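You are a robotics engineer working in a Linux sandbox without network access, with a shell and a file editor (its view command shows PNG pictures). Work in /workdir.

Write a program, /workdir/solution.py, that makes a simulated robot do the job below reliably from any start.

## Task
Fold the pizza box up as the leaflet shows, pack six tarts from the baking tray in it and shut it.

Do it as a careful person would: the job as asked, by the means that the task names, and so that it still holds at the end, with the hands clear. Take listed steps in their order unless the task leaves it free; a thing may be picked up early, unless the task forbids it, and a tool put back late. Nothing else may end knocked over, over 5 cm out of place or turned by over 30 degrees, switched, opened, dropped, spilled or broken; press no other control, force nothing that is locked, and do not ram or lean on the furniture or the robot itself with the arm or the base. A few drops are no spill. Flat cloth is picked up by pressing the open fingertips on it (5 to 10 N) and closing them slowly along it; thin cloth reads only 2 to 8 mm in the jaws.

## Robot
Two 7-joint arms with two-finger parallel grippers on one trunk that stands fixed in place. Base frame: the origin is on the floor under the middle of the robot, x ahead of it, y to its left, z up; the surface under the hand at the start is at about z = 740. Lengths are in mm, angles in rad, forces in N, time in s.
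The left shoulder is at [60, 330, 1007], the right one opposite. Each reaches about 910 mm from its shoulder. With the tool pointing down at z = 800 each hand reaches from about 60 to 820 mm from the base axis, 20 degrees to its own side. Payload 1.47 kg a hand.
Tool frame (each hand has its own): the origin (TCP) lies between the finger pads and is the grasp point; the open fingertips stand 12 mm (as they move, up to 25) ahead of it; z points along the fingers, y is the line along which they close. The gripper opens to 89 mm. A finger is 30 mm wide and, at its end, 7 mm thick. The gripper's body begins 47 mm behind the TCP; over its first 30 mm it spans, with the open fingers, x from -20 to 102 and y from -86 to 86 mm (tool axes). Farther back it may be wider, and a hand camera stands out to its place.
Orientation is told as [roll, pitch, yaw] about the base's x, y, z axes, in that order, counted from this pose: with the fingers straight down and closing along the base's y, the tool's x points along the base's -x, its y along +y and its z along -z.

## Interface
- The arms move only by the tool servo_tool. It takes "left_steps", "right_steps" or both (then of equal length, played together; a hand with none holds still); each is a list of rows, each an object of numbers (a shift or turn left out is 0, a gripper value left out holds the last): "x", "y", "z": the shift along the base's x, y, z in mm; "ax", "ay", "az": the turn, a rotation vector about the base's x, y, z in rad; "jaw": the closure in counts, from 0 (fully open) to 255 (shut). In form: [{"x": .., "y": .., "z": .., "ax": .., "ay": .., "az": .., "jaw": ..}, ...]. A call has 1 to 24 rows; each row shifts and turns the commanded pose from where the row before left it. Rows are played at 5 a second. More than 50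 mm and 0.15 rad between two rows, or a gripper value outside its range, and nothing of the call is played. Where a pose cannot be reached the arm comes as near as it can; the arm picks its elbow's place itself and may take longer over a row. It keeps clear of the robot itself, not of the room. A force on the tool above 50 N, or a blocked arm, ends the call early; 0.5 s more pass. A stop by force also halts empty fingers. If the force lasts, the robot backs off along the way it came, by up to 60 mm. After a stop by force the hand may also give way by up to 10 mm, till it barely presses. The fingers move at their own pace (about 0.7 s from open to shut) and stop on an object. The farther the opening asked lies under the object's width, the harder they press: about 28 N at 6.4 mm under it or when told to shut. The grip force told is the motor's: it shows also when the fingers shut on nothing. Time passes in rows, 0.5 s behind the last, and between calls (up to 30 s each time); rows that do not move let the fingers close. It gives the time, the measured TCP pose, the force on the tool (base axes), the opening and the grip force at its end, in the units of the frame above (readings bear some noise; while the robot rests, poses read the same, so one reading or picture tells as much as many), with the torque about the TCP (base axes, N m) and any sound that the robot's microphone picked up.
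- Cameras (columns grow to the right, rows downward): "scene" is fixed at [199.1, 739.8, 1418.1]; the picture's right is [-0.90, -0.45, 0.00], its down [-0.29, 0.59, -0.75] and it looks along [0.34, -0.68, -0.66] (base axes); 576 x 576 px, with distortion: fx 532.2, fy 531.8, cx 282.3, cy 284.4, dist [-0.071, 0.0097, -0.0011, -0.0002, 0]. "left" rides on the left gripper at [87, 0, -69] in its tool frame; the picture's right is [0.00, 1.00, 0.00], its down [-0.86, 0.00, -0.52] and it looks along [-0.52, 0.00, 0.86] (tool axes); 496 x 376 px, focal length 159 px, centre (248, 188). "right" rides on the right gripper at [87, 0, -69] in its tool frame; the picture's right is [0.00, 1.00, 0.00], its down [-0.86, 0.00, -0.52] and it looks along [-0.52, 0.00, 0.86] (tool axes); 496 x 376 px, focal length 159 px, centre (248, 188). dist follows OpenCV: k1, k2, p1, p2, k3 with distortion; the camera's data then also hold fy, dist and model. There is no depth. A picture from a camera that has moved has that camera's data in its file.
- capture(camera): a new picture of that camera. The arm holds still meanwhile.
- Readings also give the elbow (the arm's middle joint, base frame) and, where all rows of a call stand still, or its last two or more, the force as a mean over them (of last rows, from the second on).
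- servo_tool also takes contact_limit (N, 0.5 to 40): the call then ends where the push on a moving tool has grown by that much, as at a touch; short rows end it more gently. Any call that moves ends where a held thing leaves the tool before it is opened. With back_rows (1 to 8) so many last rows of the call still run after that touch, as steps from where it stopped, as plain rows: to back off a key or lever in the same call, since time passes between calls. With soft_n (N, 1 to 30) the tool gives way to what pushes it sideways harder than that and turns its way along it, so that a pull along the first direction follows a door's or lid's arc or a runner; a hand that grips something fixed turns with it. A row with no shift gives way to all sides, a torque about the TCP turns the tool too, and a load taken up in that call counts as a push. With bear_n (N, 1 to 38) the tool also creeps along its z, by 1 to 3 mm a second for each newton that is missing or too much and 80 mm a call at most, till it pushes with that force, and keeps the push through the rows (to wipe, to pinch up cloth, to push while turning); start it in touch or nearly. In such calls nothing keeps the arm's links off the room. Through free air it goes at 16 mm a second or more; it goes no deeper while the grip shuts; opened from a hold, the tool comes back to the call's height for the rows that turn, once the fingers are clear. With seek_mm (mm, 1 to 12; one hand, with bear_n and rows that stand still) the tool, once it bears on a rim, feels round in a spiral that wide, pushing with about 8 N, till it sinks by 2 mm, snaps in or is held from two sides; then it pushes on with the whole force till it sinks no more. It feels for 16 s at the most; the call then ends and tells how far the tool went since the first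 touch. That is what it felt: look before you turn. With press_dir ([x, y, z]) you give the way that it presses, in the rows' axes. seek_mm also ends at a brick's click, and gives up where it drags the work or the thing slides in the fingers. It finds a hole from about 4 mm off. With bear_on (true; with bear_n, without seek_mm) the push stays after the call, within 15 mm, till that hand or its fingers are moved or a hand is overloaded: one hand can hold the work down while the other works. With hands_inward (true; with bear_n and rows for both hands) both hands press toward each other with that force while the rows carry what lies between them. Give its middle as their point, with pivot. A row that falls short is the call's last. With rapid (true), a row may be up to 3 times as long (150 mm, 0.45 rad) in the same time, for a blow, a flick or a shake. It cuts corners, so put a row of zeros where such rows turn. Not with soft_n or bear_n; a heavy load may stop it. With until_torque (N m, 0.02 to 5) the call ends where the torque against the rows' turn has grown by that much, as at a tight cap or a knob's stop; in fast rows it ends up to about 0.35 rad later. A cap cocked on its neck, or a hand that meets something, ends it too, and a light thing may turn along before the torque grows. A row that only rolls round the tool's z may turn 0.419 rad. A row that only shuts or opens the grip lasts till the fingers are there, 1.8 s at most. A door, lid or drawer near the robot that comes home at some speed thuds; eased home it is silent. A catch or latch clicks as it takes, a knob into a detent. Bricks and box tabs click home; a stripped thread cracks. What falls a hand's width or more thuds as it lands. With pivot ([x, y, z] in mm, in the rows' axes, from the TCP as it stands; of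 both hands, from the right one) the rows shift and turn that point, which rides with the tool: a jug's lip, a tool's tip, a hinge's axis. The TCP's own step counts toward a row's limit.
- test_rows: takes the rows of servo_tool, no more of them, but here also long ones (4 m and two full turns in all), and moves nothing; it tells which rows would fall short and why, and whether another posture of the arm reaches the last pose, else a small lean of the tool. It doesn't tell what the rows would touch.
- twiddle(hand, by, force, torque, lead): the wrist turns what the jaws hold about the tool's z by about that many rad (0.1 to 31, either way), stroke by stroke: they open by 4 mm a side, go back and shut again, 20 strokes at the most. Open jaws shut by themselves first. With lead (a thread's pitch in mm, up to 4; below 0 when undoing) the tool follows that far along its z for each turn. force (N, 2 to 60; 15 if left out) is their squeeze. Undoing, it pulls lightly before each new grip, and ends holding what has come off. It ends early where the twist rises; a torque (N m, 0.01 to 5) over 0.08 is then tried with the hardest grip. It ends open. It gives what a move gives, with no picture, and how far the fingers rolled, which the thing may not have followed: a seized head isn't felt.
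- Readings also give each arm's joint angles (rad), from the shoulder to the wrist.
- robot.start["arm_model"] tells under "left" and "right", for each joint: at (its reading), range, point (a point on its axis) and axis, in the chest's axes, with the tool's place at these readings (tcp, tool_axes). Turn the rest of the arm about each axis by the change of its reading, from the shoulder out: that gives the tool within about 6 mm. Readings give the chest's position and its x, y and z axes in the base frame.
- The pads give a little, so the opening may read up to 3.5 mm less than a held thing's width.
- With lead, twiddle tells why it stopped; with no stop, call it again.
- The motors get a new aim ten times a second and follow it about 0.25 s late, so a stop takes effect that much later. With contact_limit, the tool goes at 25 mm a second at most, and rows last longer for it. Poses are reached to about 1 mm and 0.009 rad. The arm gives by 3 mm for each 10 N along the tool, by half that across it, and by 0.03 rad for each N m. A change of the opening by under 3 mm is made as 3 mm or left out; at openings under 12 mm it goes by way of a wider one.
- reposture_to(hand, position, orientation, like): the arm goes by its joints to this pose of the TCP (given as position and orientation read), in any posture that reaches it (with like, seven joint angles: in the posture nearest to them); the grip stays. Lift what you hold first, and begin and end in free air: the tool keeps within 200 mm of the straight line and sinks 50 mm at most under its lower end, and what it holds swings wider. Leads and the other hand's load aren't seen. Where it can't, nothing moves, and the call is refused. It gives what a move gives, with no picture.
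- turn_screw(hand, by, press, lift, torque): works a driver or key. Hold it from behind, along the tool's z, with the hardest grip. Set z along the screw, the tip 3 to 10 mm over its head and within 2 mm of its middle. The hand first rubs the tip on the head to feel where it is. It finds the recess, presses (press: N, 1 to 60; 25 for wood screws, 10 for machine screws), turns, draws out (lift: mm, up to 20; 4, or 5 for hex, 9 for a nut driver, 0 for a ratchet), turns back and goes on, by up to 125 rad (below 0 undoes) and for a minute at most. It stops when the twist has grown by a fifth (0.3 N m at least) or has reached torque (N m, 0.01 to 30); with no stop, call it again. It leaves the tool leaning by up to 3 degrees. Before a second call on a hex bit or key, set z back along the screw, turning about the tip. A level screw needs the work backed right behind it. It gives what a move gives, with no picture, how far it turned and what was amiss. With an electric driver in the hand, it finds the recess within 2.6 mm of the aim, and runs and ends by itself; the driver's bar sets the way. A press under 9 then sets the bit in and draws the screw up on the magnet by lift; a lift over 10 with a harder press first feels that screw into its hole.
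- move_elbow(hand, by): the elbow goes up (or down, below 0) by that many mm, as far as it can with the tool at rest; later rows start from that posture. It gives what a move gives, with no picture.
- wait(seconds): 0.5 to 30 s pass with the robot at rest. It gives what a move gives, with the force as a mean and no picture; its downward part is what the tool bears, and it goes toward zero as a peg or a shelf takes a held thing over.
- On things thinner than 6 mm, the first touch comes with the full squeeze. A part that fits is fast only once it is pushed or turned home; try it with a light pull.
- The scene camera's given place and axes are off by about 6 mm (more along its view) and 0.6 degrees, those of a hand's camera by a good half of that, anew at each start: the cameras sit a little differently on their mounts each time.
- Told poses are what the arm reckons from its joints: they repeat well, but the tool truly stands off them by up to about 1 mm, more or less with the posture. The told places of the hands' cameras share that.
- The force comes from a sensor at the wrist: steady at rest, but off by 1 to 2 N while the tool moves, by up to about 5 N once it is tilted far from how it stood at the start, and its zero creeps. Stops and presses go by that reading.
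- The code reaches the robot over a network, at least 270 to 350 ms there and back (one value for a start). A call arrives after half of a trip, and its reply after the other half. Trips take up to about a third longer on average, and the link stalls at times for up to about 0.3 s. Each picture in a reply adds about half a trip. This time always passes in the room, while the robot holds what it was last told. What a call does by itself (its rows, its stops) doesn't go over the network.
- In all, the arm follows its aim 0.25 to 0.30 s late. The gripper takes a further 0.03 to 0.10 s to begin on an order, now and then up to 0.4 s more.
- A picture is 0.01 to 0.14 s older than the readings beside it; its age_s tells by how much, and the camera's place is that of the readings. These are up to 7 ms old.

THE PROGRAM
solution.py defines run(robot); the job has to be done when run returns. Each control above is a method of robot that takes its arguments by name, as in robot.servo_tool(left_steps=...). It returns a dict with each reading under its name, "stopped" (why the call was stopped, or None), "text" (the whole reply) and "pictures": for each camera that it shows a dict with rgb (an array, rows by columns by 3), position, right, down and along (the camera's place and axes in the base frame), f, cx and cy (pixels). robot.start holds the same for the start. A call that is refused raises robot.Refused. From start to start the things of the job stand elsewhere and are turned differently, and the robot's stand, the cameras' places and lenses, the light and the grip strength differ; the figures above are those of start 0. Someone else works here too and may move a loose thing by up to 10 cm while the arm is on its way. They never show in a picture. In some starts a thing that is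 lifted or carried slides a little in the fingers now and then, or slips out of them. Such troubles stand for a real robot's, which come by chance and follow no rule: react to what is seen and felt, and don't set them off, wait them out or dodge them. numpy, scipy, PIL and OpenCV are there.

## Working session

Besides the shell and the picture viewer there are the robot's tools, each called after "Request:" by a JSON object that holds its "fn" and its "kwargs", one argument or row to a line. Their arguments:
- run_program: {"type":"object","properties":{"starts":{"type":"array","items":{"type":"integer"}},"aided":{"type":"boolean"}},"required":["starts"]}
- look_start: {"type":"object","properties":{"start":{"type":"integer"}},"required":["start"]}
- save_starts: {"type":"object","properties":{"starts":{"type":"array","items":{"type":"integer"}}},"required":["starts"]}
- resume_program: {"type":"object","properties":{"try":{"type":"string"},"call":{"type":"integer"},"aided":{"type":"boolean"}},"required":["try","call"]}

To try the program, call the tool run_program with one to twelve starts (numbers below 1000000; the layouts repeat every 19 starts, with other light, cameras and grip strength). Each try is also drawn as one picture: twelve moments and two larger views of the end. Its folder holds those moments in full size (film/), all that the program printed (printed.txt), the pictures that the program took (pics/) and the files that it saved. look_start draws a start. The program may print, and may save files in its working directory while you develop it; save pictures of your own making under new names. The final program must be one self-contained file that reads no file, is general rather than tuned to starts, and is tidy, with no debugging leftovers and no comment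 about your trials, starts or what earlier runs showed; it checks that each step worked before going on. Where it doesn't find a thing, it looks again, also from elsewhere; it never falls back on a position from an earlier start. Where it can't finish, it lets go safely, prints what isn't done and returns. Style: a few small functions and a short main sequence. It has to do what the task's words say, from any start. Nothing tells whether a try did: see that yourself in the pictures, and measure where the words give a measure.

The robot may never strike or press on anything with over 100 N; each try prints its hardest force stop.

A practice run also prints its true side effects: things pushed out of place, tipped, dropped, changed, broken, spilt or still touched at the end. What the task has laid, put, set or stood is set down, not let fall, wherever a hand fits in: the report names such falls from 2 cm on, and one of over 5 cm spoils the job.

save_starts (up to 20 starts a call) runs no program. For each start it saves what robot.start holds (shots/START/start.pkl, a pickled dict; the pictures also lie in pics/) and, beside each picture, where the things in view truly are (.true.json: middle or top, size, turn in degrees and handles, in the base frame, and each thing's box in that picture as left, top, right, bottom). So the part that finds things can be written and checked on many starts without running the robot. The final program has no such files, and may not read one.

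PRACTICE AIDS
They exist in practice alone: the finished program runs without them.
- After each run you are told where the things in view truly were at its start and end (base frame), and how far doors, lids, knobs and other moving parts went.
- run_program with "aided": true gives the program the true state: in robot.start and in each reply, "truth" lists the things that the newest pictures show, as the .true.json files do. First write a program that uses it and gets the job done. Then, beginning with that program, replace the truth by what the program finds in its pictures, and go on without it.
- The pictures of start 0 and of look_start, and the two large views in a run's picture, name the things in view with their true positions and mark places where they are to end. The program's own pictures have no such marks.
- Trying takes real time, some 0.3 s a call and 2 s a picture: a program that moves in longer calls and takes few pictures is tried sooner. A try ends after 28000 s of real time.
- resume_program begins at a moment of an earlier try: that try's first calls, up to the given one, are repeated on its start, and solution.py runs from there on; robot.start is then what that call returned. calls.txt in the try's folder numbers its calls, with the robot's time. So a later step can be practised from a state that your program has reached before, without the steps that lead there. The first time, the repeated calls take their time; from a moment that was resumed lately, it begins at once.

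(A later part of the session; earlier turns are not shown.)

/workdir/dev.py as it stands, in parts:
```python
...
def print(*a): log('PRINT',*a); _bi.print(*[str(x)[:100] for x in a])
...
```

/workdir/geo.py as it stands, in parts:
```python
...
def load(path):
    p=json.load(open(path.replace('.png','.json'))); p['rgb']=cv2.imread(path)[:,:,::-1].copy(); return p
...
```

```bash
cd /workdir && cat src/a_base.py && cat dev.py && cat mk && cat gx.py
```

```text
"""Fold a pizza box from its flat blank, pack six tarts in it and shut it.

Lengths are in mm, angles in degrees and forces in N. The box frame has its origin on the table
under the middle of the bottom panel: u runs across the box, v from the front wall to the lid.

The box is found by fitting a jointed model of the blank to the hand cameras' pictures. Card springs
back, so each crease is bent past its angle and held there a while. One hand always holds the box.
"""
import re
from contextlib import suppress
from dataclasses import dataclass, field, replace
from typing import NamedTuple

import cv2
import numpy as np
from scipy.spatial.transform import Rotation

HANDS = ("left", "right")
SHOULDER = {"left": np.array([60.0, 330.0, 1007.0]), "right": np.array([60.0, -330.0, 1007.0])}
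WRIST = 265.0            # from the TCP back to the wrist
REACH = 695.0            # from the shoulder to the wrist, at most
TABLE = 740.0
UP = np.array([0.0, 0.0, 1.0])
OPEN = 88.7              # the widest opening of the jaws
SLACK = 8.7              # a narrow opening at which empty jaws never squeeze
FINGER = 15.0            # half a finger's width


class Trouble(Exception):
    """A step cannot be finished."""


# ---------------------------------------------------------------------------------------- geometry

def sin(angle):
    return np.sin(np.radians(angle))


def cos(angle):
    return np.cos(np.radians(angle))


def turn(axis, angle):
    return Rotation.from_euler(axis, angle, degrees=True).as_matrix()


def attitude(yaw, roll=0.0, pitch=0.0):
    """Tool axes: fingers down, turned by yaw, then tipped towards +y (roll) and -x (pitch)."""
    return turn("y", pitch) @ turn("x", roll) @ turn("z", yaw) @ np.diag([-1.0, 1.0, -1.0])


def tip_length(opening):
    """How far the fingertips stand ahead of the TCP."""
    return np.sqrt(55.0 ** 2 - (opening / 2 - 9) ** 2) - 30.1


class Pose(NamedTuple):
    tcp: np.ndarray
    axes: np.ndarray
    opening: float

    def shifted(self, by):
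        return self._replace(tcp=self.tcp + by)

    def opened(self, opening):
        return self._replace(opening=opening)

    @property
    def tip(self):
        return self.tcp + self.axes[:, 2] * tip_length(self.opening)


def tip_at(point, axes, opening=SLACK, aside=0.0):
    """The pose that has the fingertips' middle, or the spot `aside` along the tool's y, at point."""
    return Pose(point - axes @ [0.0, aside, tip_length(opening)], axes, opening)


def leant(axes, towards, angle):
    """These tool axes with the fingers tipped towards a level direction."""
    hinge = np.cross(towards, UP)
    return Rotation.from_rotvec(np.radians(angle) * hinge / np.linalg.norm(hinge)).as_matrix() @ axes


def reaching(hand, pose):
    """This pose, leant about its fingertips as far as it takes to be within the arm's reach."""
    for angle in range(31):
        trial = tip_at(pose.tip, leant(pose.axes, pose.tip - SHOULDER[hand], angle), pose.opening)
        if np.linalg.norm(trial.tcp - WRIST * trial.axes[:, 2] - SHOULDER[hand]) < REACH:
            break
    return trial


def twist_between(start, end):
    return Rotation.from_matrix(end.axes @ start.axes.T).as_rotvec()


def rows_needed(start, end, step):
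    return int(np.ceil(max(np.linalg.norm(end.tcp - start.tcp) / step,
                           np.linalg.norm(twist_between(start, end)) / 0.12, 1)))


def between(start, end, count):
    """The poses of so many rows from start to end."""
    twist = twist_between(start, end)
    return [Pose(start.tcp + (end.tcp - start.tcp) * share,
                 Rotation.from_rotvec(twist * share).as_matrix() @ start.axes, end.opening)
            for share in np.arange(1, count + 1) / count]


# -------------------------------------------------------------------------------------------- arms

class Arms:
    """Both arms, moved through absolute poses."""

    JOINT_GIVE = np.array([1.7, 1.15, 1.2, 1.45, 0.9, 0.4, 0.0]) * 1e-6   # rad for each N mm
    HOME = {"left": ([440, 520, TABLE + 300], 135, [0.2, -0.25, -0.65, 2.05, -0.15, 1.35, -1.05]),
            "right": ([430, -300, TABLE + 280], -135, [1.2, -0.6, -0.9, 2.2, -0.5, 1.35, -0.25])}

    def __init__(self, robot):
        self.robot, self.now, self.model = robot, robot.start, robot.start["arm_model"]
        self.aim = {hand: self.pose(hand) for hand in HANDS}
        self.heard = ""

    def pose(self, hand):
        axes = Rotation.from_euler("xyz", self.now[hand + "_orientation"]).as_matrix()
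        return Pose(np.array(self.now[hand + "_position"], float), axes @ attitude(0),
                    self.width(hand))

    def width(self, hand):
        return float(self.now[hand + "_width"])

    def squeeze(self, hand):
        return float(self.now[hand + "_gripper_force"])

    def force(self, hand):
        return np.array(self.now[hand + "_wrist_force"], float)

    def give(self, hand):
        """The matrix that tells how far the tool yields to a force in the present posture."""
        model = self.model[hand]
        axes, shift, joints = np.eye(3), np.zeros(3), []
        for axis, point, zero, angle in zip(np.array(model["axis"]), np.array(model["point"]),
                                            model["at"], self.now[hand + "_joint angles"]):
            joints.append((axes @ axis, axes @ point + shift))
            bend = Rotation.from_rotvec(axis * (angle - zero)).as_matrix()
            axes, shift = axes @ bend, shift + axes @ (point - bend @ point)
        tcp = axes @ np.array(model["tcp"]) + shift
        levers = np.array([np.cross(axis, tcp - point) for axis, point in joints])
        return levers.T @ (self.JOINT_GIVE[:, None] * levers) + 0.18 * np.eye(3)

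    def wait(self, seconds):
        self.note(self.robot.wait(seconds=seconds))

    def go_home(self, hand):
        """If the way is free, take up a posture from which the work lies within the joints' ranges."""
        position, yaw, joints = self.HOME[hand]
        with suppress(self.robot.Refused):
            self.note(self.robot.reposture_to(hand=hand, position=position, like=joints,
                                              orientation=[0, 0, float(np.radians(yaw))]))
            self.aim[hand] = self.pose(hand)

    def note(self, reply):
        self.now = reply
        self.heard += reply.get("heard") or ""

    def rows(self, hand, poses):
        rows, last = [], self.aim[hand]
        for pose in poses:
            row = dict(zip(("x", "y", "z", "ax", "ay", "az"),
                           np.r_[pose.tcp - last.tcp, twist_between(last, pose)].tolist()))
            if pose.opening != last.opening:
                row["jaw"] = int(np.clip(round(255 * (1 - pose.opening / OPEN)), 0, 255))
            rows.append(row)
            last = pose
        return rows

    def plan(self, paths, step, count):
        """Cut paths of equally many poses into rows, so that the hands pass their poses together."""
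        plan = {hand: [self.aim[hand]] for hand in paths}
        for goals in zip(*paths.values()):
            rows = max(count, *(rows_needed(plan[hand][-1], goal, step) for hand, goal in zip(paths, goals)))
            for hand, goal in zip(paths, goals):
                plan[hand] += between(plan[hand][-1], goal, rows)
        return {hand: poses[1:] for hand, poses in plan.items()}

    def move(self, paths, step=40.0, count=1, touch=None):
        """Move the hands along their lists of poses, in `count` rows or more to each pose.

        With `touch` the move ends where the push has grown by so much; it then returns False.
        """
        plan = self.plan(paths, step, count)
        while any(plan.values()):
            steps = {hand + "_steps": self.rows(hand, poses[:24]) for hand, poses in plan.items()}
            self.note(self.robot.servo_tool(**steps, **({"contact_limit": touch} if touch else {})))
            stop = self.now["stopped"]
            if not stop:
                self.aim.update({hand: poses[:24][-1] for hand, poses in plan.items()})
                plan = {hand: poses[24:] for hand, poses in plan.items()}
                self.check_arrival(plan)
                continue
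            done = int((re.findall(r"row (\d+)", stop) or [1])[0]) - 1
            rest = {hand: poses[done:] or poses[-1:] for hand, poses in plan.items()}
            size = len(next(iter(rest.values())))
            rest = {hand: rest.get(hand, [self.aim[hand]] * size) for hand in HANDS}
            self.aim = {hand: self.pose(hand) for hand in HANDS}
            if "held thing left" in stop:
                plan = self.plan(rest, 40.0, 1)
            elif touch:
                self.move({hand: poses[:1] for hand, poses in rest.items() if hand not in paths})
                return False
            else:
                raise Trouble("a move was stopped: " + stop)
        return True

    def check_arrival(self, hands):
        """A hand that presses on something stays short of its aim; a free one must not."""
        for hand in hands:
            pose, aim = self.pose(hand), self.aim[hand]
            error = np.linalg.norm(np.r_[pose.tcp - aim.tcp, 100 * twist_between(pose, aim)])
            if error > (48 if np.linalg.norm(self.force(hand)) > 4 else 10):
                self.aim.update({hand: self.pose(hand).opened(self.aim[hand].opening) for hand in hands})
                raise Trouble("the %s hand does not reach its place" % hand)

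    def go(self, hand, *path, **options):
        return self.move({hand: list(path)}, **options)

    def settle(self, hand, *path, **options):
        """Move through free air, and count further moves from where the hand then reads."""
        self.go(hand, *path, path[-1], **options)
        self.aim[hand] = self.aim[hand]._replace(tcp=self.pose(hand).tcp)

    def land(self, hand, contact, press, above=20.0):
        """Come down on the table or the card so gently that nothing bounces, and press on it."""
        self.settle(hand, contact.shifted(UP * above), contact.shifted(UP * 5), step=25)
        free, sink = self.force(hand), -self.give(hand) @ UP
        pushes = np.linspace(0, 1, 9 if press > 10 else 4) ** 1.5 * min(press, 0.8 * press + 1)
        self.go(hand, contact.shifted(UP * 3.5), contact.shifted(UP * 2),
                *[contact.shifted(sink * push) for push in pushes], count=2)
        if press > 10:
            excess = self.force(hand) - free - UP * press
            self.go(hand, self.aim[hand].shifted(self.give(hand) @ excess), count=2)

# ======================================================================= development harness
import pickle as _pk, glob as _glob, builtins as _bi, traceback as _tb, time as _time
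np.set_printoptions(precision=1,suppress=True,linewidth=200)
_LOG=open('log.txt','w')
def log(*a): _bi.print(*a,file=_LOG); _LOG.flush()
def print(*a): log('PRINT',*a); _bi.print(*[str(x)[:100] for x in a])
_SHORT={'left side':'LS','right side':'RS','left front ear':'LF','right front ear':'RF','left back ear':'LB','right back ear':'RB','front wall':'FW','wall top':'WT','inner wall':'IW','back wall':'BW','lid':'LID','left lid wing':'LW','right lid wing':'RW','lid flap':'FL','':'box'}
def tru(r): return {_SHORT.get(t['name'][10:],t['name'][10:]):t for t in r.get('truth',[]) if 'pizza' in t['name']}
class Rec:
    def __init__(s,robot,n=0): s.robot=robot; s.start=robot.start; s.n=n; s.Refused=robot.Refused; s.seen={}; s.truth=robot.start; s.pics=0
    def angs(s,r):
        T=tru(r); o=''
        new={k:round(t['now']) for k,t in T.items() if 'now' in t}
        for t in r.get('truth',[]):
            if t['name']=='tart':
                c=np.array(t['centre']); K=s.__dict__.setdefault('tarts',[])
                if not any(np.linalg.norm(c-k)<3 and abs(t['tilt']-tl)<8 for k,tl in K): K.append((c,t['tilt'])); o+=' T(%d,%d,%d%s)'%(*c,' t%d'%t['tilt'] if t['tilt']>4 else '')
        if 'box' in T: new['box']='%d,%d,%d,y%d,t%d'%(*T['box']['centre'],T['box']['yaw'],T['box']['tilt'])
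        o+=' '+' '.join('%s=%s'%(k,v) for k,v in sorted(new.items()) if (v!=s.seen.get(k,0) if k=='box' else abs(v-s.seen.get(k,0))>=2))
        for k,v in new.items():
            if k=='box' or abs(v-s.seen.get(k,0))>=2: s.seen[k]=v
        return o
    def __getattr__(s,name):
        def f(**kw):
            r=getattr(s.robot,name)(**kw); s.n+=1
            if 'truth' in r: s.truth=r
            o='%d %s'%(s.n,name.replace('servo_tool','').replace('capture','cap '+kw.get('camera','')))
            for h in HANDS:
                if h+'_steps' in kw and name=='servo_tool' or kw.get('hand')==h:
                    o+=' %s %d,%d,%d F%s w%.1f'%(h[0].upper(),*r[h+'_position'],','.join('%.0f'%(x+0) if abs(x)>=.5 else '0' for x in r[h+'_wrist_force']),r[h+'_width'])
                    if 40<r[h+'_width']<54: o+=' g%.1f'%r[h+'_gripper_force']
                    if SHOWQ: o+=' q '+' '.join('%.1f'%q for q in r[h+'_joint angles'])
            if name=='capture': _pk.dump((r['pictures'][kw['camera']],r.get('truth')),open('cap%03d.pkl'%s.n,'wb')) if KEEP else 0
            log(o,(r.get('stopped') or '').replace('stopped in ','STOP ').replace(' hand','').replace('the ','')[:48],r.get('heard') or '',s.angs(r))
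            return r
        return f
SHOWQ=False; KEEP=True
RESUME=None; STOP=None
def _state(job): return dict(cameras={h:(c.mount,c.card) for h,c in job.cameras.items()},box=job.box and (job.box.x,job.box.y,job.box.yaw,job.box.tilt,job.box.folds),aim={h:tuple(p) for h,p in job.arms.aim.items()},now={k:v for k,v in job.arms.now.items() if k!='pictures'},model=job.arms.model,rest={k:(tuple(v) if isinstance(v,Pose) else v) for k,v in job.__dict__.items() if k not in('robot','arms','cameras','box')})
def _bs(b): return '%.1f,%.1f,y%.1f '%(b.x,b.y,b.yaw)
_measure=Job.measure
def _m(job,hand,*cr,**kw):
    _pk.dump((_state(job),hand,cr),open('meas%03d.pkl'%job.robot.n,'wb'))
    b=_measure(job,hand,*cr,**kw); T=tru(job.robot.truth); e=''
    if 'box' in T: e='err %.1f %.1f %.1f'%(b.x-T['box']['centre'][0],b.y-T['box']['centre'][1],b.yaw-T['box']['yaw'])
    log('   MEAS',hand,_bs(b),e,' '.join('%s=%.0f'%(c,b.fold(c)) for c in cr),'q%.2f'%_Q[-1]); return b
Job.measure=_m
_fit=fit; _Q=[0]
def fit(*a,**k):
    r=_fit(*a,**k); _Q.append(r[1])
    if k.get('cameras'): log('   CAL',_bs(r[0]),'q%.2f'%r[1],[c.mount for c in k['cameras']])
    return r
def run(robot):
    first=0
    if RESUME:
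        st=_pk.load(open(_glob.glob('/workdir/runs/%s/step%d.pkl'%RESUME)[0],'rb')); first=RESUME[1]
        rec=Rec(robot,st['n']); job=Job.__new__(Job); job.robot=rec; job.__dict__.update({k:(Pose(*v) if isinstance(v,tuple) else v) for k,v in st['rest'].items()})
        job.arms=Arms.__new__(Arms); job.arms.__dict__.update(robot=rec,now=st['now'],model=st['model'],aim={h:Pose(*p) for h,p in st['aim'].items()},heard='')
        job.cameras={h:Camera(*c) for h,c in st['cameras'].items()}; job.box=Box(*st['box'])
    else: rec=Rec(robot); job=Job(rec)
    try:
        for i,(what,step) in list(enumerate(STEPS))[first:STOP]:
            _pk.dump(dict(_state(job),n=rec.n),open('step%d.pkl'%i,'wb')); log('=== STEP',i,what,'call',rec.n)
            if not persist(job,step): raise Trouble('gave up')
        _pk.dump(dict(_state(job),n=rec.n),open("step%d.pkl"%(i+1),"wb")); log("=== DONE",rec.n,rec.seen)
    except Exception as e:
        log('=== FAIL',''.join(_tb.format_exc().splitlines(True)[-7:])); 
        for c in ('left','right','scene'): rec.capture(camera=c)
#!/bin/bash
# mk [python lines appended]
cd /workdir; cat src/*.py dev.py > solution.py; for l in "$@"; do echo "$l" >> solution.py; done; python3 -c "import ast;ast.parse(open('solution.py').read())"
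import numpy as np
OPEN=88.7
def J(w): return int(np.clip(round(255*(1-w/OPEN)),0,255))
rng=np.random.default_rng(1)
L=open('log.txt','w')
def trial(robot,seq,dz=0,hold=2,rise=0,n=2):
    dy=float(rng.uniform(-1.5,1.5)); dx=float(rng.uniform(-1.5,1.5))
    p=np.array(robot.wait(seconds=0.5)['right_position'])
    g=HOME+[dx,dy,dz]-p
    robot.servo_tool(right_steps=[dict(x=g[0],y=g[1],z=g[2]),{}])
    rows=[]
    for w in seq: rows+=[dict(jaw=J(w))]+[{}]*(n-1)
    if rise: rows[-n]['z']=rise
    rows+=[{}]*hold
    r=robot.servo_tool(right_steps=rows)
    o=[r]+[robot.wait(seconds=0.5) for _ in range(2)]
    lift=''
    if LIFT:
        f0=o[-1]['right_wrist_force'][2]
        q=robot.servo_tool(right_steps=[dict(z=6),{}]); q2=robot.wait(seconds=0.5)
        lift='^%.1f%s'%(q2['right_gripper_force'],'!' if q['stopped'] else '')
        robot.servo_tool(right_steps=[dict(z=-3),dict(z=-3)])
    robot.servo_tool(right_steps=[dict(jaw=J(70)),{},{}])
    return '%s%.1f/%.1f>%.1f/%.1f'%('*' if r['stopped'] else '',r['right_width'],r['right_gripper_force'],o[-1]['right_width'],o[-1]['right_gripper_force'])+lift
LIFT=False
def run(robot):
    global HOME
    HOME=np.array(robot.start['right_position'])
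    for name,kw in VARS:
        print(name,' '.join(trial(robot,**kw) for _ in range(N)),file=L,flush=True)
```

```bash
cd /workdir && cat runs/113*/log.txt; echo; cat runs/114*/log.txt; cat cyc.py; ls runs | tail -5
```

```text
base *47.6/0.7>45.2/1.4 44.1/1.6>44.1/1.1 44.1/1.5>44.1/1.6 *46.0/2.3>43.7/1.7 44.1/2.3>44.1/1.7 *45.6/1.1>45.6/0.5 44.1/1.5>44.1/1.6
one  *45.2/0.9>45.2/1.3 44.1/1.7>44.1/1.7 44.1/1.4>44.1/1.3 *45.2/2.1>44.9/1.2 44.1/1.3>44.1/1.3 44.1/1.2>44.1/1.5 44.1/1.9>44.1/1.6
52   43.7/1.7>43.7/1.7 44.9/0.9>45.2/1.6 44.1/2.1>44.1/1.8 43.3/2.2>43.3/2.4 44.9/1.2>44.9/1.2 *45.2/1.3>45.2/1.0 *46.0/2.5>44.9/1.0
45.5 44.9/1.3>44.9/1.5 44.9/1.4>44.9/1.4 45.2/1.5>45.2/1.3 44.9/1.2>44.9/1.1 44.9/1.3>44.9/1.2 44.9/0.8>44.9/1.0 44.9/0.9>44.9/1.1
46.2 *46.8/0.4>46.8/0.1 *46.8/0.1>47.2/0.7 46.4/0.4>46.4/0.8 *46.4/0.5>46.0/0.1 46.4/0.3>46.4/0.6 *46.4/0.3>46.4/0.8 46.4/0.6>46.4/0.4
dz-4 *45.6/4.1>44.9/1.0 *44.9/1.2>44.9/1.1 44.1/2.4>44.1/1.6 41.3/16.7>44.5/0.1 45.6/3.1>45.6/3.1 45.6/4.7>45.2/3.8 *53.0/0.7>56.2/0.4
dz+4 44.1/1.4>44.1/1.4 44.1/2.2>44.1/1.5 *45.2/2.2>44.9/1.1 *45.6/2.2>45.2/0.8 44.1/1.5>44.1/1.2 44.1/1.3>44.1/2.2 44.1/1.3>44.1/1.7
dz+8 *46.4/0.0>44.9/1.8 *46.8/0.0>44.5/1.7 44.9/1.2>44.9/1.5 *46.8/0.0>45.2/2.3 *47.2/0.0>43.7/1.3 44.1/1.8>44.1/1.3 *45.6/2.2>44.9/1.3
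rise 44.1/2.3>44.1/1.5 44.1/1.2>44.1/1.3 *45.6/3.5>44.9/0.9 *46.0/2.3>44.9/0.6 44.1/2.4>44.1/2.3 44.9/1.2>44.9/1.5 *45.2/0.8>45.2/1.0
sink 44.5/2.9>44.5/2.3 *45.6/3.3>44.9/0.9 *44.9/0.8>45.2/0.7 45.2/2.4>45.2/1.8 44.5/2.9>44.5/2.6 *45.6/1.1>45.6/1.0 45.2/2.1>45.2/2.0
43.5 *44.5/2.5>44.1/0.9 *46.0/0.4>43.7/2.1 *42.5/17.0>44.5/1.1 *44.5/2.2>44.1/1.8 *44.5/1.8>44.1/1.5 42.9/3.1>42.9/2.7 *44.5/3.2>44.1/1.3

50.0 49.9/0.8>49.9/0.6^0.2 50.3/0.9>50.3/0.6^0.1 50.3/0.5>50.3/0.6^0.3 50.7/0.6>50.7/1.4^0.6 50.7/1.0>50.7/0.4^0.8
49.0 49.1/0.2>49.1/1.1^0.3 49.5/1.1>49.5/0.9^0.4 48.0/0.9>48.0/1.5^0.7 49.1/0.7>49.1/0.7^1.1 48.0/1.6>48.0/0.8^0.8
48.3 48.4/1.2>48.4/0.9^1.3 48.8/0.6>48.8/0.8^1.0 48.8/0.4>48.8/0.7^1.0 48.0/1.5>48.0/1.2^1.3 47.2/1.8>47.2/0.9^1.2
47.6 *48.8/3.4>48.0/1.2^1.0 *48.4/2.1>48.4/1.0^1.2 47.2/2.1>47.2/1.6^1.8 *48.8/3.2>48.0/1.3^1.2 *48.8/0.8>48.4/1.0^1.0
47.0 *47.2/1.7>47.2/1.1^1.4 45.6/1.9>45.6/2.8^2.2 45.6/2.4>45.6/2.1^1.7 *47.2/1.3>47.2/1.2^1.0 46.4/1.8>46.4/1.6^1.5
46.5 44.9/3.1>44.9/3.0^2.3 44.9/2.7>45.2/2.7^2.4 45.2/2.5>45.6/2.0^2.4 *49.1/0.7>46.4/1.6^2.0 *47.2/0.6>47.2/1.1^1.3
46.0 *46.8/1.1>46.8/1.2^1.1 *48.8/1.1>44.9/2.3^2.4 44.5/2.7>44.5/2.8^2.6 *46.4/2.1>46.4/1.6^2.1 *55.8/0.3>46.4/1.9^1.2
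45.5 *48.0/1.1>45.6/2.5^2.1 44.5/2.7>44.5/3.2^2.8 44.1/2.7>44.5/2.7^3.0 44.1/2.9>44.1/3.0^2.8 *48.4/1.3>46.4/1.4^1.3
47.6 47.6/0.7>47.6/0.7^0.0 48.0/1.1>48.0/0.7^0.6 47.2/1.0>47.2/1.2^1.2 47.2/1.2>47.2/0.8^1.0 47.2/0.9>47.2/0.8^1.0
import sys,glob,json,numpy as np,os
for r in sorted(sum([glob.glob('runs/%s_start*'%a) for a in sys.argv[1:]],[])):
    P=sorted((int(os.path.basename(f).split('_')[0]),json.load(open(f))) for f in glob.glob(r+'/pics/*_right.json') if 'true' not in f)
    o=[];prev=None
    for n,j in P:
        p=j['position']
        if n>200 and p[2]<900: o.append((n,p))
    if len(o)!=6 and len(o)<20: print(r[5:],' '.join('%d:(%d,%d)'%(n,p[0],p[1]) for n,p in o))
110_start240022
111_start240016
112_start240016
113_start240016
114_start240016
```

```bash
cd /workdir && cat src/e_fold.py
```

```text
# ---------------------------------------------------------------------------------- the flat blank

def slanted(hand, point, box):
    """Fingers slanted by 45 degrees, away from the other hand, with their lowest edge at point."""
    axes = box.facing(90, -45) if hand == "left" else box.facing(270, 45)
    return tip_at(point + UP * FINGER * sin(45), axes)


def turned(box, yaw):
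    """The flat blank turned to this yaw, about the point that rests when its front is pushed aside."""
    x, y, _ = box.at(0, 300) - turn("z", yaw) @ [0, 300, 0]
    return replace(box, x=x, y=y, yaw=yaw)


def drag_blank(job, x, y):
    """Slide the blank towards a place under the left hand's trailing fingertips, which slip by a third."""
    arms, box = job.arms, job.box
    way = np.array([x - box.x, y - box.y, 0])
    way *= min(1, 120 / np.linalg.norm(way))
    axes = leant(box.facing(180), -way, 17)
    lowest = np.abs(axes[2, :2]) @ [FINGER, SLACK / 2 + 7]
    contact = tip_at(box.at(0, 25, CARD + lowest) - 0.3 * way, axes)
    arms.land("left", contact, 7)
    arms.go("left", arms.aim["left"].shifted(1.5 * way), step=12)
    arms.go("left", arms.aim["left"].shifted(UP * 25), count=2)
    job.box = replace(box, x=box.x + way[0], y=box.y + way[1])


def turn_blank(job, by):
    """Turn the blank by pushing on the edge of a side, near the front."""
    arms, box = job.arms, job.box

    def beside(place, gap, height):
        return tip_at(place.at(-np.sign(by) * (SIDE_EDGE + FINGER + gap), -85, height), place.facing(180))

    arms.land("left", beside(box, 10, 0), 3, 40)
    height = arms.pose("left").tcp[2] - beside(box, 10, 0).tcp[2] + 1.1       # just off the table, as felt
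    arms.go("left", beside(box, 10, height), beside(box, 0, height), count=3)
    path = [turned(box, box.yaw + share * by) for share in np.linspace(0, 1, 15)]
    arms.go("left", *[beside(place, 0, height) for place in path], step=8)
    job.box = path[-1]
    arms.go("left", beside(job.box, 10, 3), beside(job.box, 10, 40), count=2)


def bring_blank(job):
    """Lay the blank beside the tray, where both hands reach all its edges."""
    find_blank(job)
    for hand in HANDS:
        job.arms.go_home(hand)
    find_tray(job)
    x = np.mean(job.tray, axis=0)[0] - 130
    target = Box(np.clip(x, 445, 500), tray_edge(job) + 250, -15)
    for _ in attempts("the blank cannot be moved into reach", 24):
        box = job.measure("left")
        stage, skew = turned(target, box.yaw), target.yaw - box.yaw
        x, y = (np.clip(stage.x, 480, 515), stage.y) if abs(skew) > 4 else (target.x, target.y)
        if np.hypot(box.x - x, box.y - y) > (30 if abs(skew) > 4 else 14):
            drag_blank(job, x, y)
        elif abs(skew) > 4:
            turn_blank(job, np.clip(skew, -20, 20))
        else:
            break
    calibrate(job)


# ---------------------------------------------------------------------------------- sides and ears

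def hold_down(job, hand):
    """Press the bottom panel to the table with this hand, and look at it with the other."""
    arms = job.arms
    if job.holder != hand:
        let_up(job)
        stand_back(job, other(hand))
        box = job.measure(hand)
        contact = slanted(hand, box.at(0, 10, CARD) if hand == "left" else box.at(15, -35, CARD), box)
        arms.go(hand, contact.shifted(UP * 80), step=25)
        arms.land(hand, contact, min(32, 26 / arms.give(hand)[2, 2]))      # yielding farther counts as blocked
        job.holder, job.pressing = hand, arms.aim[hand]
    job.measure(other(hand))


def bracing(job, force):
    """The pose in which the hand that holds the box down also pushes it along the table."""
    return job.pressing.shifted(job.arms.give(job.holder) @ force)


def let_up(job):
    """Take away the hand that presses the box down."""
    hand, job.holder = job.holder, None
    if hand:
        pose = job.arms.aim[hand]._replace(tcp=job.arms.pose(hand).tcp)
        job.arms.go(hand, pose.shifted(UP * 3), pose.shifted(UP * 130), count=3)


def stand_back(job, hand):
    """Leave the room over the box's bottom to the other hand."""
    job.arms.go(hand, tip_at(job.box.at(-20, 210 if hand == "left" else -200, 130), job.box.facing(180)))


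def break_side(job, crease, inward, push=16.5, lift=6.4):
    """Push on a flat side's free edge and lift it by friction, so that its crease keeps a bend.

    Returns the point of the crease as it was felt.
    """
    arms, length = job.arms, SIDE_EDGE - HALF_U

    def at(distance, height, force=np.zeros(3)):
        point = crease - inward * (distance + FINGER) + UP * height
        return tip_at(point + arms.give("left") @ force, job.box.facing(180))

    arms.land("left", at(length + 6, 0), 2, 90)
    arms.move({"left": [at(length, 0, inward * push * 0.7 - UP * 6)],
               "right": [bracing(job, -inward * 7)]}, count=10)
    crease = arms.pose("left").opened(SLACK).tip + inward * (length + FINGER)
    path = [at(length, 0, inward * push - UP * 3)]
    for angle in np.r_[0:20:3, 22:51:4]:
        along, normal = inward * cos(angle) - UP * sin(angle), inward * sin(angle) + UP * cos(angle)
        path.append(at(length * cos(angle), length * sin(angle),
                       push * along + lift * min(1, angle / 15) * normal))
    arms.move({"left": path, "right": [bracing(job, -inward * 11)] * len(path)})
    arms.move({"left": [at(length + 8, 27), at(length + 8, 3)], "right": [job.pressing] * 2}, count=3)
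    return crease


def roll_side(job, crease, inward, push):
    """Get under a side that stands off the table and bend it well past upright."""
    arms, box, give = job.arms, job.box, job.arms.give("left")

    def at(distance, height, push=6.0, press=0.0):
        point = crease - inward * (distance + FINGER) + UP * height + box.way(0, 50)
        return tip_at(point + give @ (inward * push - UP * press), box.facing(180))

    def against(angle):
        return at(33 * cos(angle) + CARD / 2 * sin(angle), CARD / 2 * (1 - cos(angle)) + 33 * sin(angle),
                  7.5 * sin(angle), -7.5 * cos(angle))

    free = arms.force("left")
    arms.move({"left": [at(53, 3, 0)], "right": [bracing(job, -inward * 8)]})
    arms.go("left", at(43, 3, 1), at(37, 13, 3), at(30, 22, 5), at(20, 30), at(10, 33),
            *[against(angle) for angle in (90, 105, 120, 135, 145, 152)], count=3)
    for _ in range(3):
        missing = np.clip(push - np.linalg.norm(arms.force("left") - free), -5, 5)
        arms.go("left", arms.aim["left"].shifted(give @ (0.5 * inward - UP) * missing), count=2)
    arms.wait(10)
    arms.go("left", at(-22, 30), at(-5, 38), at(20, 45), at(25, 90), step=15)
    arms.go("right", job.pressing)


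def fold_side(job, su):
    name = ("side", su)
    for attempt in attempts("a side wall does not stay up", 4):
        box = job.measure("left", name)
        if box.fold(name) > 80:
            return
        crease, inward = box.at(su * HALF_U, 0), box.way(-su, 0)
        if box.fold(name) < 45:
            crease = break_side(job, crease, inward)
        else:
            start = tip_at(box.at(su * (SIDE_EDGE + 8 + FINGER), 0, 3), box.facing(180))
            job.arms.settle("left", start.shifted(UP * 90), start)
        roll_side(job, crease, inward, 19 + 2 * attempt)
        job.box = box.folded({name: 88.0, ("ear", su, FRONT): -15.0, ("ear", su, BACK): -15.0})


def fold_sides(job):
    hold_down(job, "right")
    for su in (NEAR, FAR):
        fold_side(job, su)


def fold_ear(job, hand, su, sv):
    """Sweep an ear round its upright crease with the shut fingers."""
    arms, name = job.arms, ("ear", su, sv)

    def at(angle, height=10.0):
        clear = 11 * abs(sin(angle)) + FINGER * abs(cos(angle)) + CARD / 2
        along, inward = 30 * cos(angle) + clear * sin(angle), 30 * sin(angle) - clear * cos(angle)
        point = job.box.at(su * (HALF_U - inward), sv * (EAR_CREASE + along), height)
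        return reaching(hand, tip_at(point, job.box.facing(180)))

    for _ in attempts("an ear does not stay folded in", 4):
        if job.box.fold(name) > 60:
            return
        hold_down(job, other(hand))
        arms.settle(hand, at(-60, 80), at(-60, 55))
        if arms.go(hand, *[at(angle) for angle in np.linspace(-60, 152, 15)], touch=8):
            arms.wait(5)
            arms.go(hand, at(130), at(100), at(80), at(65), step=20)
            job.box = job.box.folded({name: 88.0})
        arms.go(hand, reaching(hand, arms.aim[hand].shifted(UP * 70)), step=20)
        job.measure(hand, name)


def fold_ears(job):
    for hand, sv in (("left", BACK), ("right", FRONT)):
        for su in (FAR, NEAR):
            fold_ear(job, hand, su, sv)


# --------------------------------------------------------------------------------------- the front

def lift_front(job):
    """Lift the front panels' edge with one finger, get the other one under it and bend their crease."""
    arms, box = job.arms, job.box
    edge, spread = box.at(0, FRONT_EDGE), 21.5

    def at(finger, depth, height, slope=0.0, lean=0.0, push=0.0, press=0.0):
        """The near (-1), the far (1) or both (0) fingers on the edge; slope raises the far one."""
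        axes = box.axes @ turn("x", lean) @ turn("z", 5 * finger) @ turn("y", -slope) @ attitude(270)
        corner = edge + box.way(finger * spread, depth, height) + arms.give("right") @ box.way(0, push, -press)
        return tip_at(corner - axes[:, 0] * FINGER, axes, 2 * spread - 7, finger * spread)

    arms.land("right", at(1, -6, 0), 3, 90)
    arms.go("right", at(1, 0, 0, push=6, press=5), count=7)
    edge = edge + arms.pose("right").tcp - at(1, 0, 0).tcp
    arms.go("right", *[at(*stage) for stage in (
        (1, 0, 0, 0, 0, 9, 3), (1, 0, 4, 4, 0, 9), (1, 0.3, 8, 8, 0, 9), (1, 0.8, 11, 12, 0, 9),
        (0, 0.8, 6.5, 12, 0, 9), (-1, 1.5, 2, 12, 0, 9), (-1, 4, 8, 8, 8, 9), (0, 9, 16, 0, 25, 9),
        (0, 17, 28, 0, 30, 8), (0, 27, 44, 0, 30, 6), (0, 41, 59, 0, 30, 5), (0, 56, 69, 0, 25, 4))], count=2)
    arms.go("right", at(0, 15, 45, 0, 25), at(0, -25, 40, 0, 15), at(0, -35, 60), count=2)


def pushing_front(job, wall, bend, lean, reach, push, opening=0.0):
    """The right hand's inner finger on the outside of the front panels, `reach` from their free edge."""
    top = max(bend / 2, bend - 13)
    box = job.box.folded({"front": wall, "top": top, "inner": bend - top})
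    axes, (_, along, normal) = box.facing(180, lean), box.panel("inner")[0].T
    if wall + bend < 90 - lean:
        along, normal = axes[:, 2], -axes[:, 1]
    point = box.on("inner", 0, FRONT_EDGE, -CARD / 2) + along * reach
    return tip_at(point + job.arms.give("right") @ normal * push, axes, opening, -opening / 2 - 7)


def raise_front(job):
    """Push the lifted front panels upright, bend them at the wall's top and open the jaws over it.

    The jaws are shut for the push, as a single finger folds up when its back is pushed.
    Returns False if the panels were not felt.
    """
    arms = job.arms
    start = pushing_front(job, 18, 0, 0, 18, 0).shifted(job.box.way(0, -10))
    arms.settle("right", start.shifted(UP * 40), start)
    free = arms.force("right")
    arms.go("right", *[pushing_front(job, *stage) for stage in (
        (20, 2, 10, 18, 0), (28, 8, 20, 18, 2), (38, 10, 20, 18, 2), (50, 10, 15, 18, 2), (62, 10, 5, 18, 2),
        (75, 12, 0, 18, 2), (88, 14, 0, 18, 2), (90, 28, 0, 18, 6), (90, 40, 2, 17, 7), (90, 52, 4, 16, 7),
        (90, 63, 5, 14, 7), (90, 73, 5, 13, 6))], count=2)
    arms.wait(3)
    if np.linalg.norm(arms.force("right") - free) < 1.5:
        return False
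    job.box = job.box.folded({"front": 50.0, "top": 57.0, "inner": 50.0})
    arms.go("right", *[pushing_front(job, 90, 73, 5, 9 - opening / 20, 6, opening)
                       for opening in range(13, 62, 4)])
    arms.go("right", *[pushing_front(job, 90, bend, 8, 5, 5, opening) for bend, opening in (
        (82, 61), (92, 61), (94, 57), (96, 53), (97, 49), (98, 45))], count=2)
    return True


def catch_front(job):
    """Push a front that has sprung back upright again with the outer finger, the inner one over its top."""
    arms, box = job.arms, job.box
    arms.go("right", *[tip_at(box.at(0, depth - HALF_V, height), box.facing(180, lean), opening, opening / 2)
                       for depth, height, lean, opening in (
        (-75, 90, 50, 70), (-60, 12, 50, 70), (-35, 12, 50, 70), (-20, 28, 50, 70), (-1, 38, 50, 70),
        (-1, 38, 50, 52), (-1, 38, 30, 46), (-1, 37, 8, 42))], count=3)


def roll_front_over(job):
    """With a finger on either side of the wall, turn the inner wall down and pinch it to the wall."""
    arms, box = job.arms, job.box

    def inner_finger(depth, height, opening, press=0.0, lean=0.0):
        point = box.at(0, depth - HALF_V, height) - arms.give("right") @ UP * press
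        return tip_at(point, box.facing(180, lean), opening, -opening / 2)

    for bend, reach, opening, lean in ((100, 31, 42, 8), (108, 32, 42, 6), (116, 34, 42, 4), (125, 36, 42, 2),
                                       (135, 38, 38, 0), (145, 40, 33, 0), (153, 42, 29, 0)):
        depth = 6.5 + reach * sin(bend) - CARD / 2 * cos(bend)
        height = 45.5 + reach * cos(bend) + CARD / 2 * sin(bend)
        arms.go("right", inner_finger(depth, height, opening, 6, lean), count=2)
    arms.go("right", inner_finger(27, 4, 29, 2), count=2)
    # The fingers rise as they shut, which lifts the tabs over the bottom panel.
    for opening, height in ((23, 4), (17, 6), (11, 9), (0, 11), (0, 14), (0, 18)):
        arms.go("right", inner_finger(opening / 2 + max(opening, 9.7) / 2 - CARD / 2, height, opening), count=3)
        if opening == 0 and arms.width("right") < 11.5:
            break
    arms.go("right", inner_finger(18, height, 29), count=3)
    arms.go("right", inner_finger(18, 80, 29), count=4)


def press_front_home(job):
    """Press on the wall's top, so that the tabs go into their slots."""
    arms = job.arms
    top = tip_at(job.box.at(0, 6 - HALF_V, RIM), job.box.facing(180), 0)
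    arms.land("right", top, 5, 25)
    give = arms.give("right")
    arms.go("right", *[top.shifted(-give @ UP * push) for push in (10, 15, 20, 25, 30, 30)], count=3)
    arms.go("right", top.shifted(UP * 25), count=3)


def fold_front(job):
    """Fold the front wall up and over the ears, until both tabs have clicked."""
    arms = job.arms
    for _ in attempts("the front wall does not lock", 5):
        if arms.heard.count("click") >= 2:
            break
        hold_down(job, "left")
        arms.go("left", bracing(job, job.box.way(0, -5)))
        bent = job.box.fold("top") > 0
        (catch_front if bent else lift_front)(job)
        if bent or raise_front(job):
            arms.go("left", job.pressing)
            roll_front_over(job)
            press_front_home(job)
        stand_back(job, "right")
    job.box = job.box.folded({"front": 89.5, "top": 90.0, "inner": 90.0,
                              ("side", NEAR): 89.0, ("side", FAR): 89.0})
    let_up(job)
```

```bash
cd /workdir && ls runs/110_start240016 runs/114_start240016; grep -n "TART" src/*.py | head; python3 - <<'E'
import json,glob
fs=sorted(glob.glob('runs/101_start700051/pics/*true.json'))
print(len(fs))
for f in fs[-2:]:
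    d=json.load(open(f))
    L=d if isinstance(d,list) else d.get('things',d)
    for t in L:
        if 'tart' in t['name']: print(t); break
E
sed -n 380,392p runs/110_start240016/calls.txt | cut -c1-200
```

```text
runs/110_start240016:
calls.txt
film
film.png
pics
printed.txt
solution.py

runs/114_start240016:
calls.txt
film
film.png
log.txt
printed.txt
solution.py
src/b_model.py:11:TART, TART_TOP = 52.0, 23.0           # a tart's width, and its rim's height over the table
src/c_vision.py:209:    grid = np.stack(np.broadcast_arrays(middle[0] + steps[:, None], middle[1] + steps, TABLE + TART_TOP), -1)
src/c_vision.py:221:    score = (mean(18, TART / 2) - mean(TART / 2, 32)) * (mean(0, 20) > 0.5)
src/c_vision.py:226:        score[np.linalg.norm(grid - peak, axis=-1) < 0.85 * TART] = 0
src/f_lid.py:190:    return Pose(centre + axes[:, 2] * ((18 - tips) / -axes[2, 2] - tip_length(TART)), axes, opening)
src/f_lid.py:196:    gaps = [np.linalg.norm((corner - other)[:2]) - TART / 2 - 4 for corner in corners for other in others]
0
380 829.1 s capture
381 831.7 s servo_tool
382 832.0 s capture
383 833.6 s servo_tool
384 833.9 s capture
385 836.5 s servo_tool
386 839.5 s servo_tool
387 841.1 s servo_tool
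388 842.1 s servo_tool
389 844.0 s servo_tool
390 845.6 s servo_tool
391 848.7 s servo_tool
392 849.0 s capture
```

```bash
cd /workdir && cp gx.py solution.py && cat >> solution.py <<'E'
LIFT=True; N=6
VARS=[('55-48.3',dict(seq=(55,48.3))),('d48.3',dict(seq=(48.3,),n=4)),('54-47.9',dict(seq=(54,47.9))),('54-47.5',dict(seq=(54,47.5))),('d47.5',dict(seq=(47.5,),n=4)),('54-47.2',dict(seq=(54,47.2))),('54-46.8',dict(seq=(54,46.8))),('55-48.3',dict(seq=(55,48.3)))]
E
```

```text
(no output)
```

Request:
{"fn": "resume_program", "kwargs": {
  "try": "110_start240016",
  "call": 385
}}

```text
start 240016: the program ran to its end; ended at 1468 s after 432 calls; force stops 0; side effects: none; picture: runs/115_start240016/film.png
truly, at the start (base frame, mm): pizza box middle [637.0, 188.0, 741.0], turned -27.0 degrees; tart middle [541.0, -202.0, 754.0], turned 144.0 degrees; pizza box inside top [638.0, 190.0, 743.0], turned -27.0 degrees; tart middle [624.0, -206.0, 754.0], turned -102.0 degrees; tart middle [708.0, -210.0, 754.0], turned 12.0 degrees; tart middle [545.0, -119.0, 754.0], turned 87.0 degrees; tart middle [628.0, -123.0, 754.0], turned -159.0 degrees; tart middle [712.0, -127.0, 754.0], turned -45.0 degrees; pizza box left front ear middle [474.0, 129.0, 741.0], turned to -0.0 degrees (shut 90.0, open 0.0); pizza box wall top middle [569.0, 54.0, 741.0], turned to 0.0 degrees (shut 90.0, open 0.0); pizza box inner wall middle [557.0, 32.0, 741.0], turned to 0.0 degrees (shut 90.0, open 0.0); pizza box front wall middle [581.0, 77.0, 741.0], turned to -0.0 degrees (shut 90.0, open 0.0); pizza box left side middle [531.0, 242.0, 741.0], turned to 0.0 degrees (shut 90.0, open 0.0); pizza box right front ear middle [685.0, 21.0, 741.0], turned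 to -0.0 degrees (shut 90.0, open 0.0); pizza box left back ear middle [588.0, 352.0, 741.0], turned to 0.0 degrees (shut 90.0, open 0.0); baking tray middle [626.0, -164.0, 744.0], turned 87.0 degrees
truly, at the end (base frame, mm): pizza box middle [439.0, 64.0, 741.0], turned 0.0 degrees; tart middle [497.0, 114.0, 753.0], turned 144.0 degrees; pizza box inside top [439.0, 66.0, 743.0], turned 0.0 degrees; tart middle [383.0, 114.0, 753.0], turned 86.0 degrees; tart middle [439.0, 94.0, 753.0], turned -102.0 degrees; tart middle [495.0, 39.0, 753.0], turned -158.0 degrees; tart middle [384.0, 38.0, 753.0], turned 12.0 degrees; tart middle [712.0, -128.0, 754.0], turned -45.0 degrees; baking tray middle [627.0, -164.0, 744.0], turned 87.0 degrees; pizza box lid flap middle [439.0, 364.0, 890.0], turned to 60.3 degrees (shut 90.0, open 0.0); pizza box leaflet middle [907.0, -5.0, 873.0], turned -91.0 degrees; rinse arm middle [655.0, -360.0, 762.0], turned 0.0 degrees; pizza box left lid wing middle [346.0, 278.0, 834.0], turned to 86.0 degrees (shut 90.0, open 0.0); pizza box lid middle [439.0, 285.0, 818.0], turned to 3.0 degrees (shut 90.0, open 0.0); pizza box right side middle [535.0, 65.0, 764.0], turned to 90.0 degrees (shut 90.0, open 0.0); pizza box right lid wing middle [532.0, 278.0, 834.0], turned to 85.5 degrees (shut 90.0, open 0.0)
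truly, parts that move: pizza box left front ear turns from 90 (shut) to 0 (open) degrees: -0 at the start, -0 to -0 on the way, -0 at the end; pizza box wall top turns from 90 (shut) to 0 (open) degrees: 0 at the start, 0 to 0 on the way, 0 at the end; pizza box inner wall turns from 90 (shut) to 0 (open) degrees: 0 at the start, 0 to 0 on the way, 0 at the end; pizza box front wall turns from 90 (shut) to 0 (open) degrees: -0 at the start, -0 to -0 on the way, -0 at the end; pizza box left side turns from 90 (shut) to 0 (open) degrees: 0 at the start, 0 to 0 on the way, 0 at the end; pizza box right front ear turns from 90 (shut) to 0 (open) degrees: -0 at the start, -0 to -0 on the way, -0 at the end; pizza box left back ear turns from 90 (shut) to 0 (open) degrees: 0 at the start, 0 to 0 on the way, 0 at the end; pizza box lid flap turns from 90 (shut) to 0 (open) degrees: 60.3 at the start, 60.3 to 60.3 on the way, 60.3 at the end
```

```bash
cd /workdir && cat src/*.py > solution.py; cat runs/115*/log.txt
```

```text
55-48.3 48.0/1.4>48.0/1.0^0.6 48.4/1.3>48.4/0.9^0.4 48.8/1.0>48.8/0.7^1.3 48.0/1.5>48.0/1.6^1.0 48.4/1.1>48.4/1.2^1.0 48.8/0.9>48.8/0.7^0.6
d48.3 48.0/0.7>48.0/0.6^1.4 48.0/1.1>48.0/1.6^1.2 48.0/1.1>48.0/1.4^1.2 48.0/1.0>48.0/1.1^0.9 48.4/1.0>48.4/1.2^1.1 48.8/0.8>48.8/0.7^0.9
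54-47.9 *48.8/1.3>48.4/0.0^0.8 47.2/2.4>47.2/1.3^1.3 47.2/2.3>47.2/1.6^1.5 48.4/1.0>48.4/0.9^0.6 *48.4/1.9>48.0/0.8^0.9 47.2/1.8>47.2/1.5^1.5
54-47.5 47.2/1.5>47.2/1.9^2.0 47.2/1.8>47.2/2.0^1.5 46.8/1.3>46.8/2.2^1.2 *49.9/0.1>47.2/1.5^1.9 47.2/1.7>47.2/1.6^1.1 46.4/2.4>46.4/2.0^1.8
d47.5 47.2/1.4>47.2/1.8^1.9 47.2/1.9>47.2/1.6^1.4 47.2/1.9>47.2/1.7^1.6 46.8/2.4>46.8/1.9^1.5 48.0/1.6>48.0/1.8^0.7 46.8/1.7>46.8/1.9^1.5
54-47.2 *48.4/1.1>48.4/0.6^1.0 47.6/1.3>47.6/1.6^1.4 46.4/2.8>46.4/2.4^1.6 47.6/1.0>47.6/1.5^1.0 46.4/1.6>46.4/2.5^2.2 47.6/1.1>47.6/1.2^1.2
54-46.8 46.4/2.6>46.4/1.8^1.9 *48.0/3.5>47.2/1.1^0.9 45.6/2.8>45.6/1.9^2.2 *48.0/4.3>47.2/0.9^1.0 45.6/2.3>45.6/2.8^2.2 *47.6/1.5>47.6/0.9^0.4
55-48.3 48.0/1.2>48.0/1.2^1.0 48.4/1.1>48.4/0.7^0.5 48.8/1.1>48.8/0.5^1.1 48.0/0.9>48.0/1.1^0.7 48.0/1.1>48.0/1.4^1.7 48.0/1.0>48.0/0.5^1.1
```

```bash
cd /workdir && cmp solution.py clean_v3.py && cp gx.py solution.py && cat >> solution.py <<'E'
LIFT=True; N=14
VARS=[('d47.8',dict(seq=(47.8,),n=4)),('d47.5',dict(seq=(47.5,),n=4)),('d47.1',dict(seq=(47.1,),n=4)),('d46.6',dict(seq=(46.6,),n=4)),('d47.5',dict(seq=(47.5,),n=4))]
E
```

```text
(no output)
```

Request:
{"fn": "resume_program", "kwargs": {
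  "try": "110_start240016",
  "call": 385
}}

```text
start 240016: the program ran to its end; ended at 1740 s after 630 calls; force stops 0; side effects: none; picture: runs/116_start240016/film.png
truly, at the start (base frame, mm): pizza box middle [637.0, 188.0, 741.0], turned -27.0 degrees; tart middle [541.0, -202.0, 754.0], turned 144.0 degrees; pizza box inside top [638.0, 190.0, 743.0], turned -27.0 degrees; tart middle [624.0, -206.0, 754.0], turned -102.0 degrees; tart middle [708.0, -210.0, 754.0], turned 12.0 degrees; tart middle [545.0, -119.0, 754.0], turned 87.0 degrees; tart middle [628.0, -123.0, 754.0], turned -159.0 degrees; tart middle [712.0, -127.0, 754.0], turned -45.0 degrees; pizza box left front ear middle [474.0, 129.0, 741.0], turned to -0.0 degrees (shut 90.0, open 0.0); pizza box wall top middle [569.0, 54.0, 741.0], turned to 0.0 degrees (shut 90.0, open 0.0); pizza box inner wall middle [557.0, 32.0, 741.0], turned to 0.0 degrees (shut 90.0, open 0.0); pizza box front wall middle [581.0, 77.0, 741.0], turned to -0.0 degrees (shut 90.0, open 0.0); pizza box left side middle [531.0, 242.0, 741.0], turned to 0.0 degrees (shut 90.0, open 0.0); pizza box right front ear middle [685.0, 21.0, 741.0], turned to -0.0 degrees (shut 90.0, open 0.0); pizza box left back ear middle [588.0, 352.0, 741.0], turned to 0.0 degrees (shut 90.0, open 0.0); baking tray middle [626.0, -164.0, 744.0], turned 87.0 degrees
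truly, at the end (base frame, mm): pizza box middle [439.0, 64.0, 741.0], turned 0.0 degrees; tart middle [497.0, 114.0, 753.0], turned 144.0 degrees; pizza box inside top [439.0, 66.0, 743.0], turned 0.0 degrees; tart middle [383.0, 114.0, 753.0], turned 86.0 degrees; tart middle [439.0, 94.0, 753.0], turned -102.0 degrees; tart middle [495.0, 39.0, 753.0], turned -158.0 degrees; tart middle [384.0, 38.0, 753.0], turned 12.0 degrees; tart middle [720.0, -127.0, 754.0], turned -45.0 degrees; baking tray middle [627.0, -165.0, 744.0], turned 87.0 degrees; pizza box lid flap middle [439.0, 364.0, 890.0], turned to 60.3 degrees (shut 90.0, open 0.0); pizza box leaflet middle [907.0, -5.0, 873.0], turned -91.0 degrees; rinse arm middle [655.0, -360.0, 762.0], turned 0.0 degrees; pizza box left lid wing middle [346.0, 278.0, 834.0], turned to 86.0 degrees (shut 90.0, open 0.0); pizza box lid middle [439.0, 285.0, 818.0], turned to 3.0 degrees (shut 90.0, open 0.0); pizza box right side middle [535.0, 65.0, 764.0], turned to 90.0 degrees (shut 90.0, open 0.0); pizza box right lid wing middle [532.0, 278.0, 834.0], turned to 85.5 degrees (shut 90.0, open 0.0)
truly, parts that move: pizza box left front ear turns from 90 (shut) to 0 (open) degrees: -0 at the start, -0 to -0 on the way, -0 at the end; pizza box wall top turns from 90 (shut) to 0 (open) degrees: 0 at the start, 0 to 0 on the way, 0 at the end; pizza box inner wall turns from 90 (shut) to 0 (open) degrees: 0 at the start, 0 to 0 on the way, 0 at the end; pizza box front wall turns from 90 (shut) to 0 (open) degrees: -0 at the start, -0 to -0 on the way, -0 at the end; pizza box left side turns from 90 (shut) to 0 (open) degrees: 0 at the start, 0 to 0 on the way, 0 at the end; pizza box right front ear turns from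 90 (shut) to 0 (open) degrees: -0 at the start, -0 to -0 on the way, -0 at the end; pizza box left back ear turns from 90 (shut) to 0 (open) degrees: 0 at the start, 0 to 0 on the way, 0 at the end; pizza box lid flap turns from 90 (shut) to 0 (open) degrees: 60.3 at the start, 60.3 to 60.3 on the way, 60.3 at the end
```

```bash
cd /workdir && cat src/*.py > solution.py; cat runs/116*/log.txt
```

```text
d47.8 47.2/1.8>47.2/1.5^1.1 47.2/1.7>47.2/0.9^1.5 47.2/1.2>47.2/1.3^1.6 47.2/1.6>47.2/1.5^1.5 *49.1/3.3>48.0/1.3^1.1 47.2/1.4>47.2/1.9^1.7 47.2/1.7>47.2/1.7^0.9 47.2/1.0>47.2/1.3^1.3 *49.9/0.1>47.6/1.6^1.3 48.0/1.1>48.0/1.1^0.9 *51.1/0.5>47.6/1.9^1.2 48.0/0.9>48.0/1.2^1.1 47.2/1.8>47.2/1.5^1.4 47.2/1.6>47.2/1.4^1.7
d47.5 47.2/1.7>47.2/2.0^1.1 47.2/0.8>47.2/1.8^1.6 47.2/1.5>47.2/1.4^1.3 47.2/1.7>47.2/1.8^1.6 47.2/0.8>47.2/2.0^1.4 47.2/1.8>47.2/2.1^1.3 46.8/1.9>47.2/1.7^1.4 47.2/1.6>47.2/1.8^1.6 *48.8/3.5>47.6/1.5^1.4 46.8/1.4>47.2/1.6^1.2 47.2/1.1>47.2/1.7^1.1 47.2/1.5>47.2/1.3^1.5 46.8/1.4>46.8/1.4^1.5 47.2/1.7>47.2/1.3^1.1
d47.1 *47.6/2.6>47.2/1.4^1.0 46.4/1.8>46.4/2.0^1.7 *47.6/0.8>47.6/0.6^0.5 47.2/2.2>47.2/1.2^1.7 *47.6/1.3>47.2/0.6^0.7 46.8/1.2>46.8/1.3^0.9 47.2/0.8>47.2/1.3^0.7 *49.1/0.0>46.8/1.8^1.4 47.2/1.3>47.2/0.8^0.9 47.2/0.9>47.2/1.0^0.8 46.0/1.2>46.0/1.6^1.7 47.2/1.1>47.2/0.4^1.0 46.0/1.5>46.0/1.5^1.7 47.2/1.0>47.2/0.6^0.9
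d46.6 *47.2/2.0>46.8/0.9^1.4 *47.2/1.9>46.8/1.2^0.6 46.0/1.9>46.0/1.6^2.0 *47.2/1.4>46.8/1.2^1.0 *47.2/2.7>46.8/0.9^0.3 46.0/1.6>46.0/1.1^1.4 *47.2/1.1>46.8/0.8^1.5 46.0/0.8>46.0/2.0^0.8 *47.2/1.0>47.2/0.6^0.5 46.0/1.7>46.0/2.1^1.0 *48.8/0.0>47.2/0.9^1.3 46.8/1.5>46.8/0.6^1.4 46.0/1.9>46.0/1.2^1.6 *48.8/0.1>47.2/0.8^0.9
d47.5 46.8/1.2>46.8/1.3^0.5 46.8/1.2>46.8/1.1^0.5 46.8/1.1>46.8/1.0^0.7 *48.0/0.9>47.6/0.6^0.6 *48.4/0.3>48.0/0.4^0.4 46.8/1.0>46.8/1.1^1.3 46.8/0.8>46.8/1.2^1.3 46.8/0.7>46.8/0.9^1.4 48.0/0.9>48.0/0.7^1.2 46.8/0.8>46.8/0.8^1.2 46.8/1.3>46.8/0.9^0.7 48.0/0.4>48.0/0.4^0.7 46.8/1.4>46.8/1.4^1.3 47.2/1.1>47.2/1.0^1.4
```

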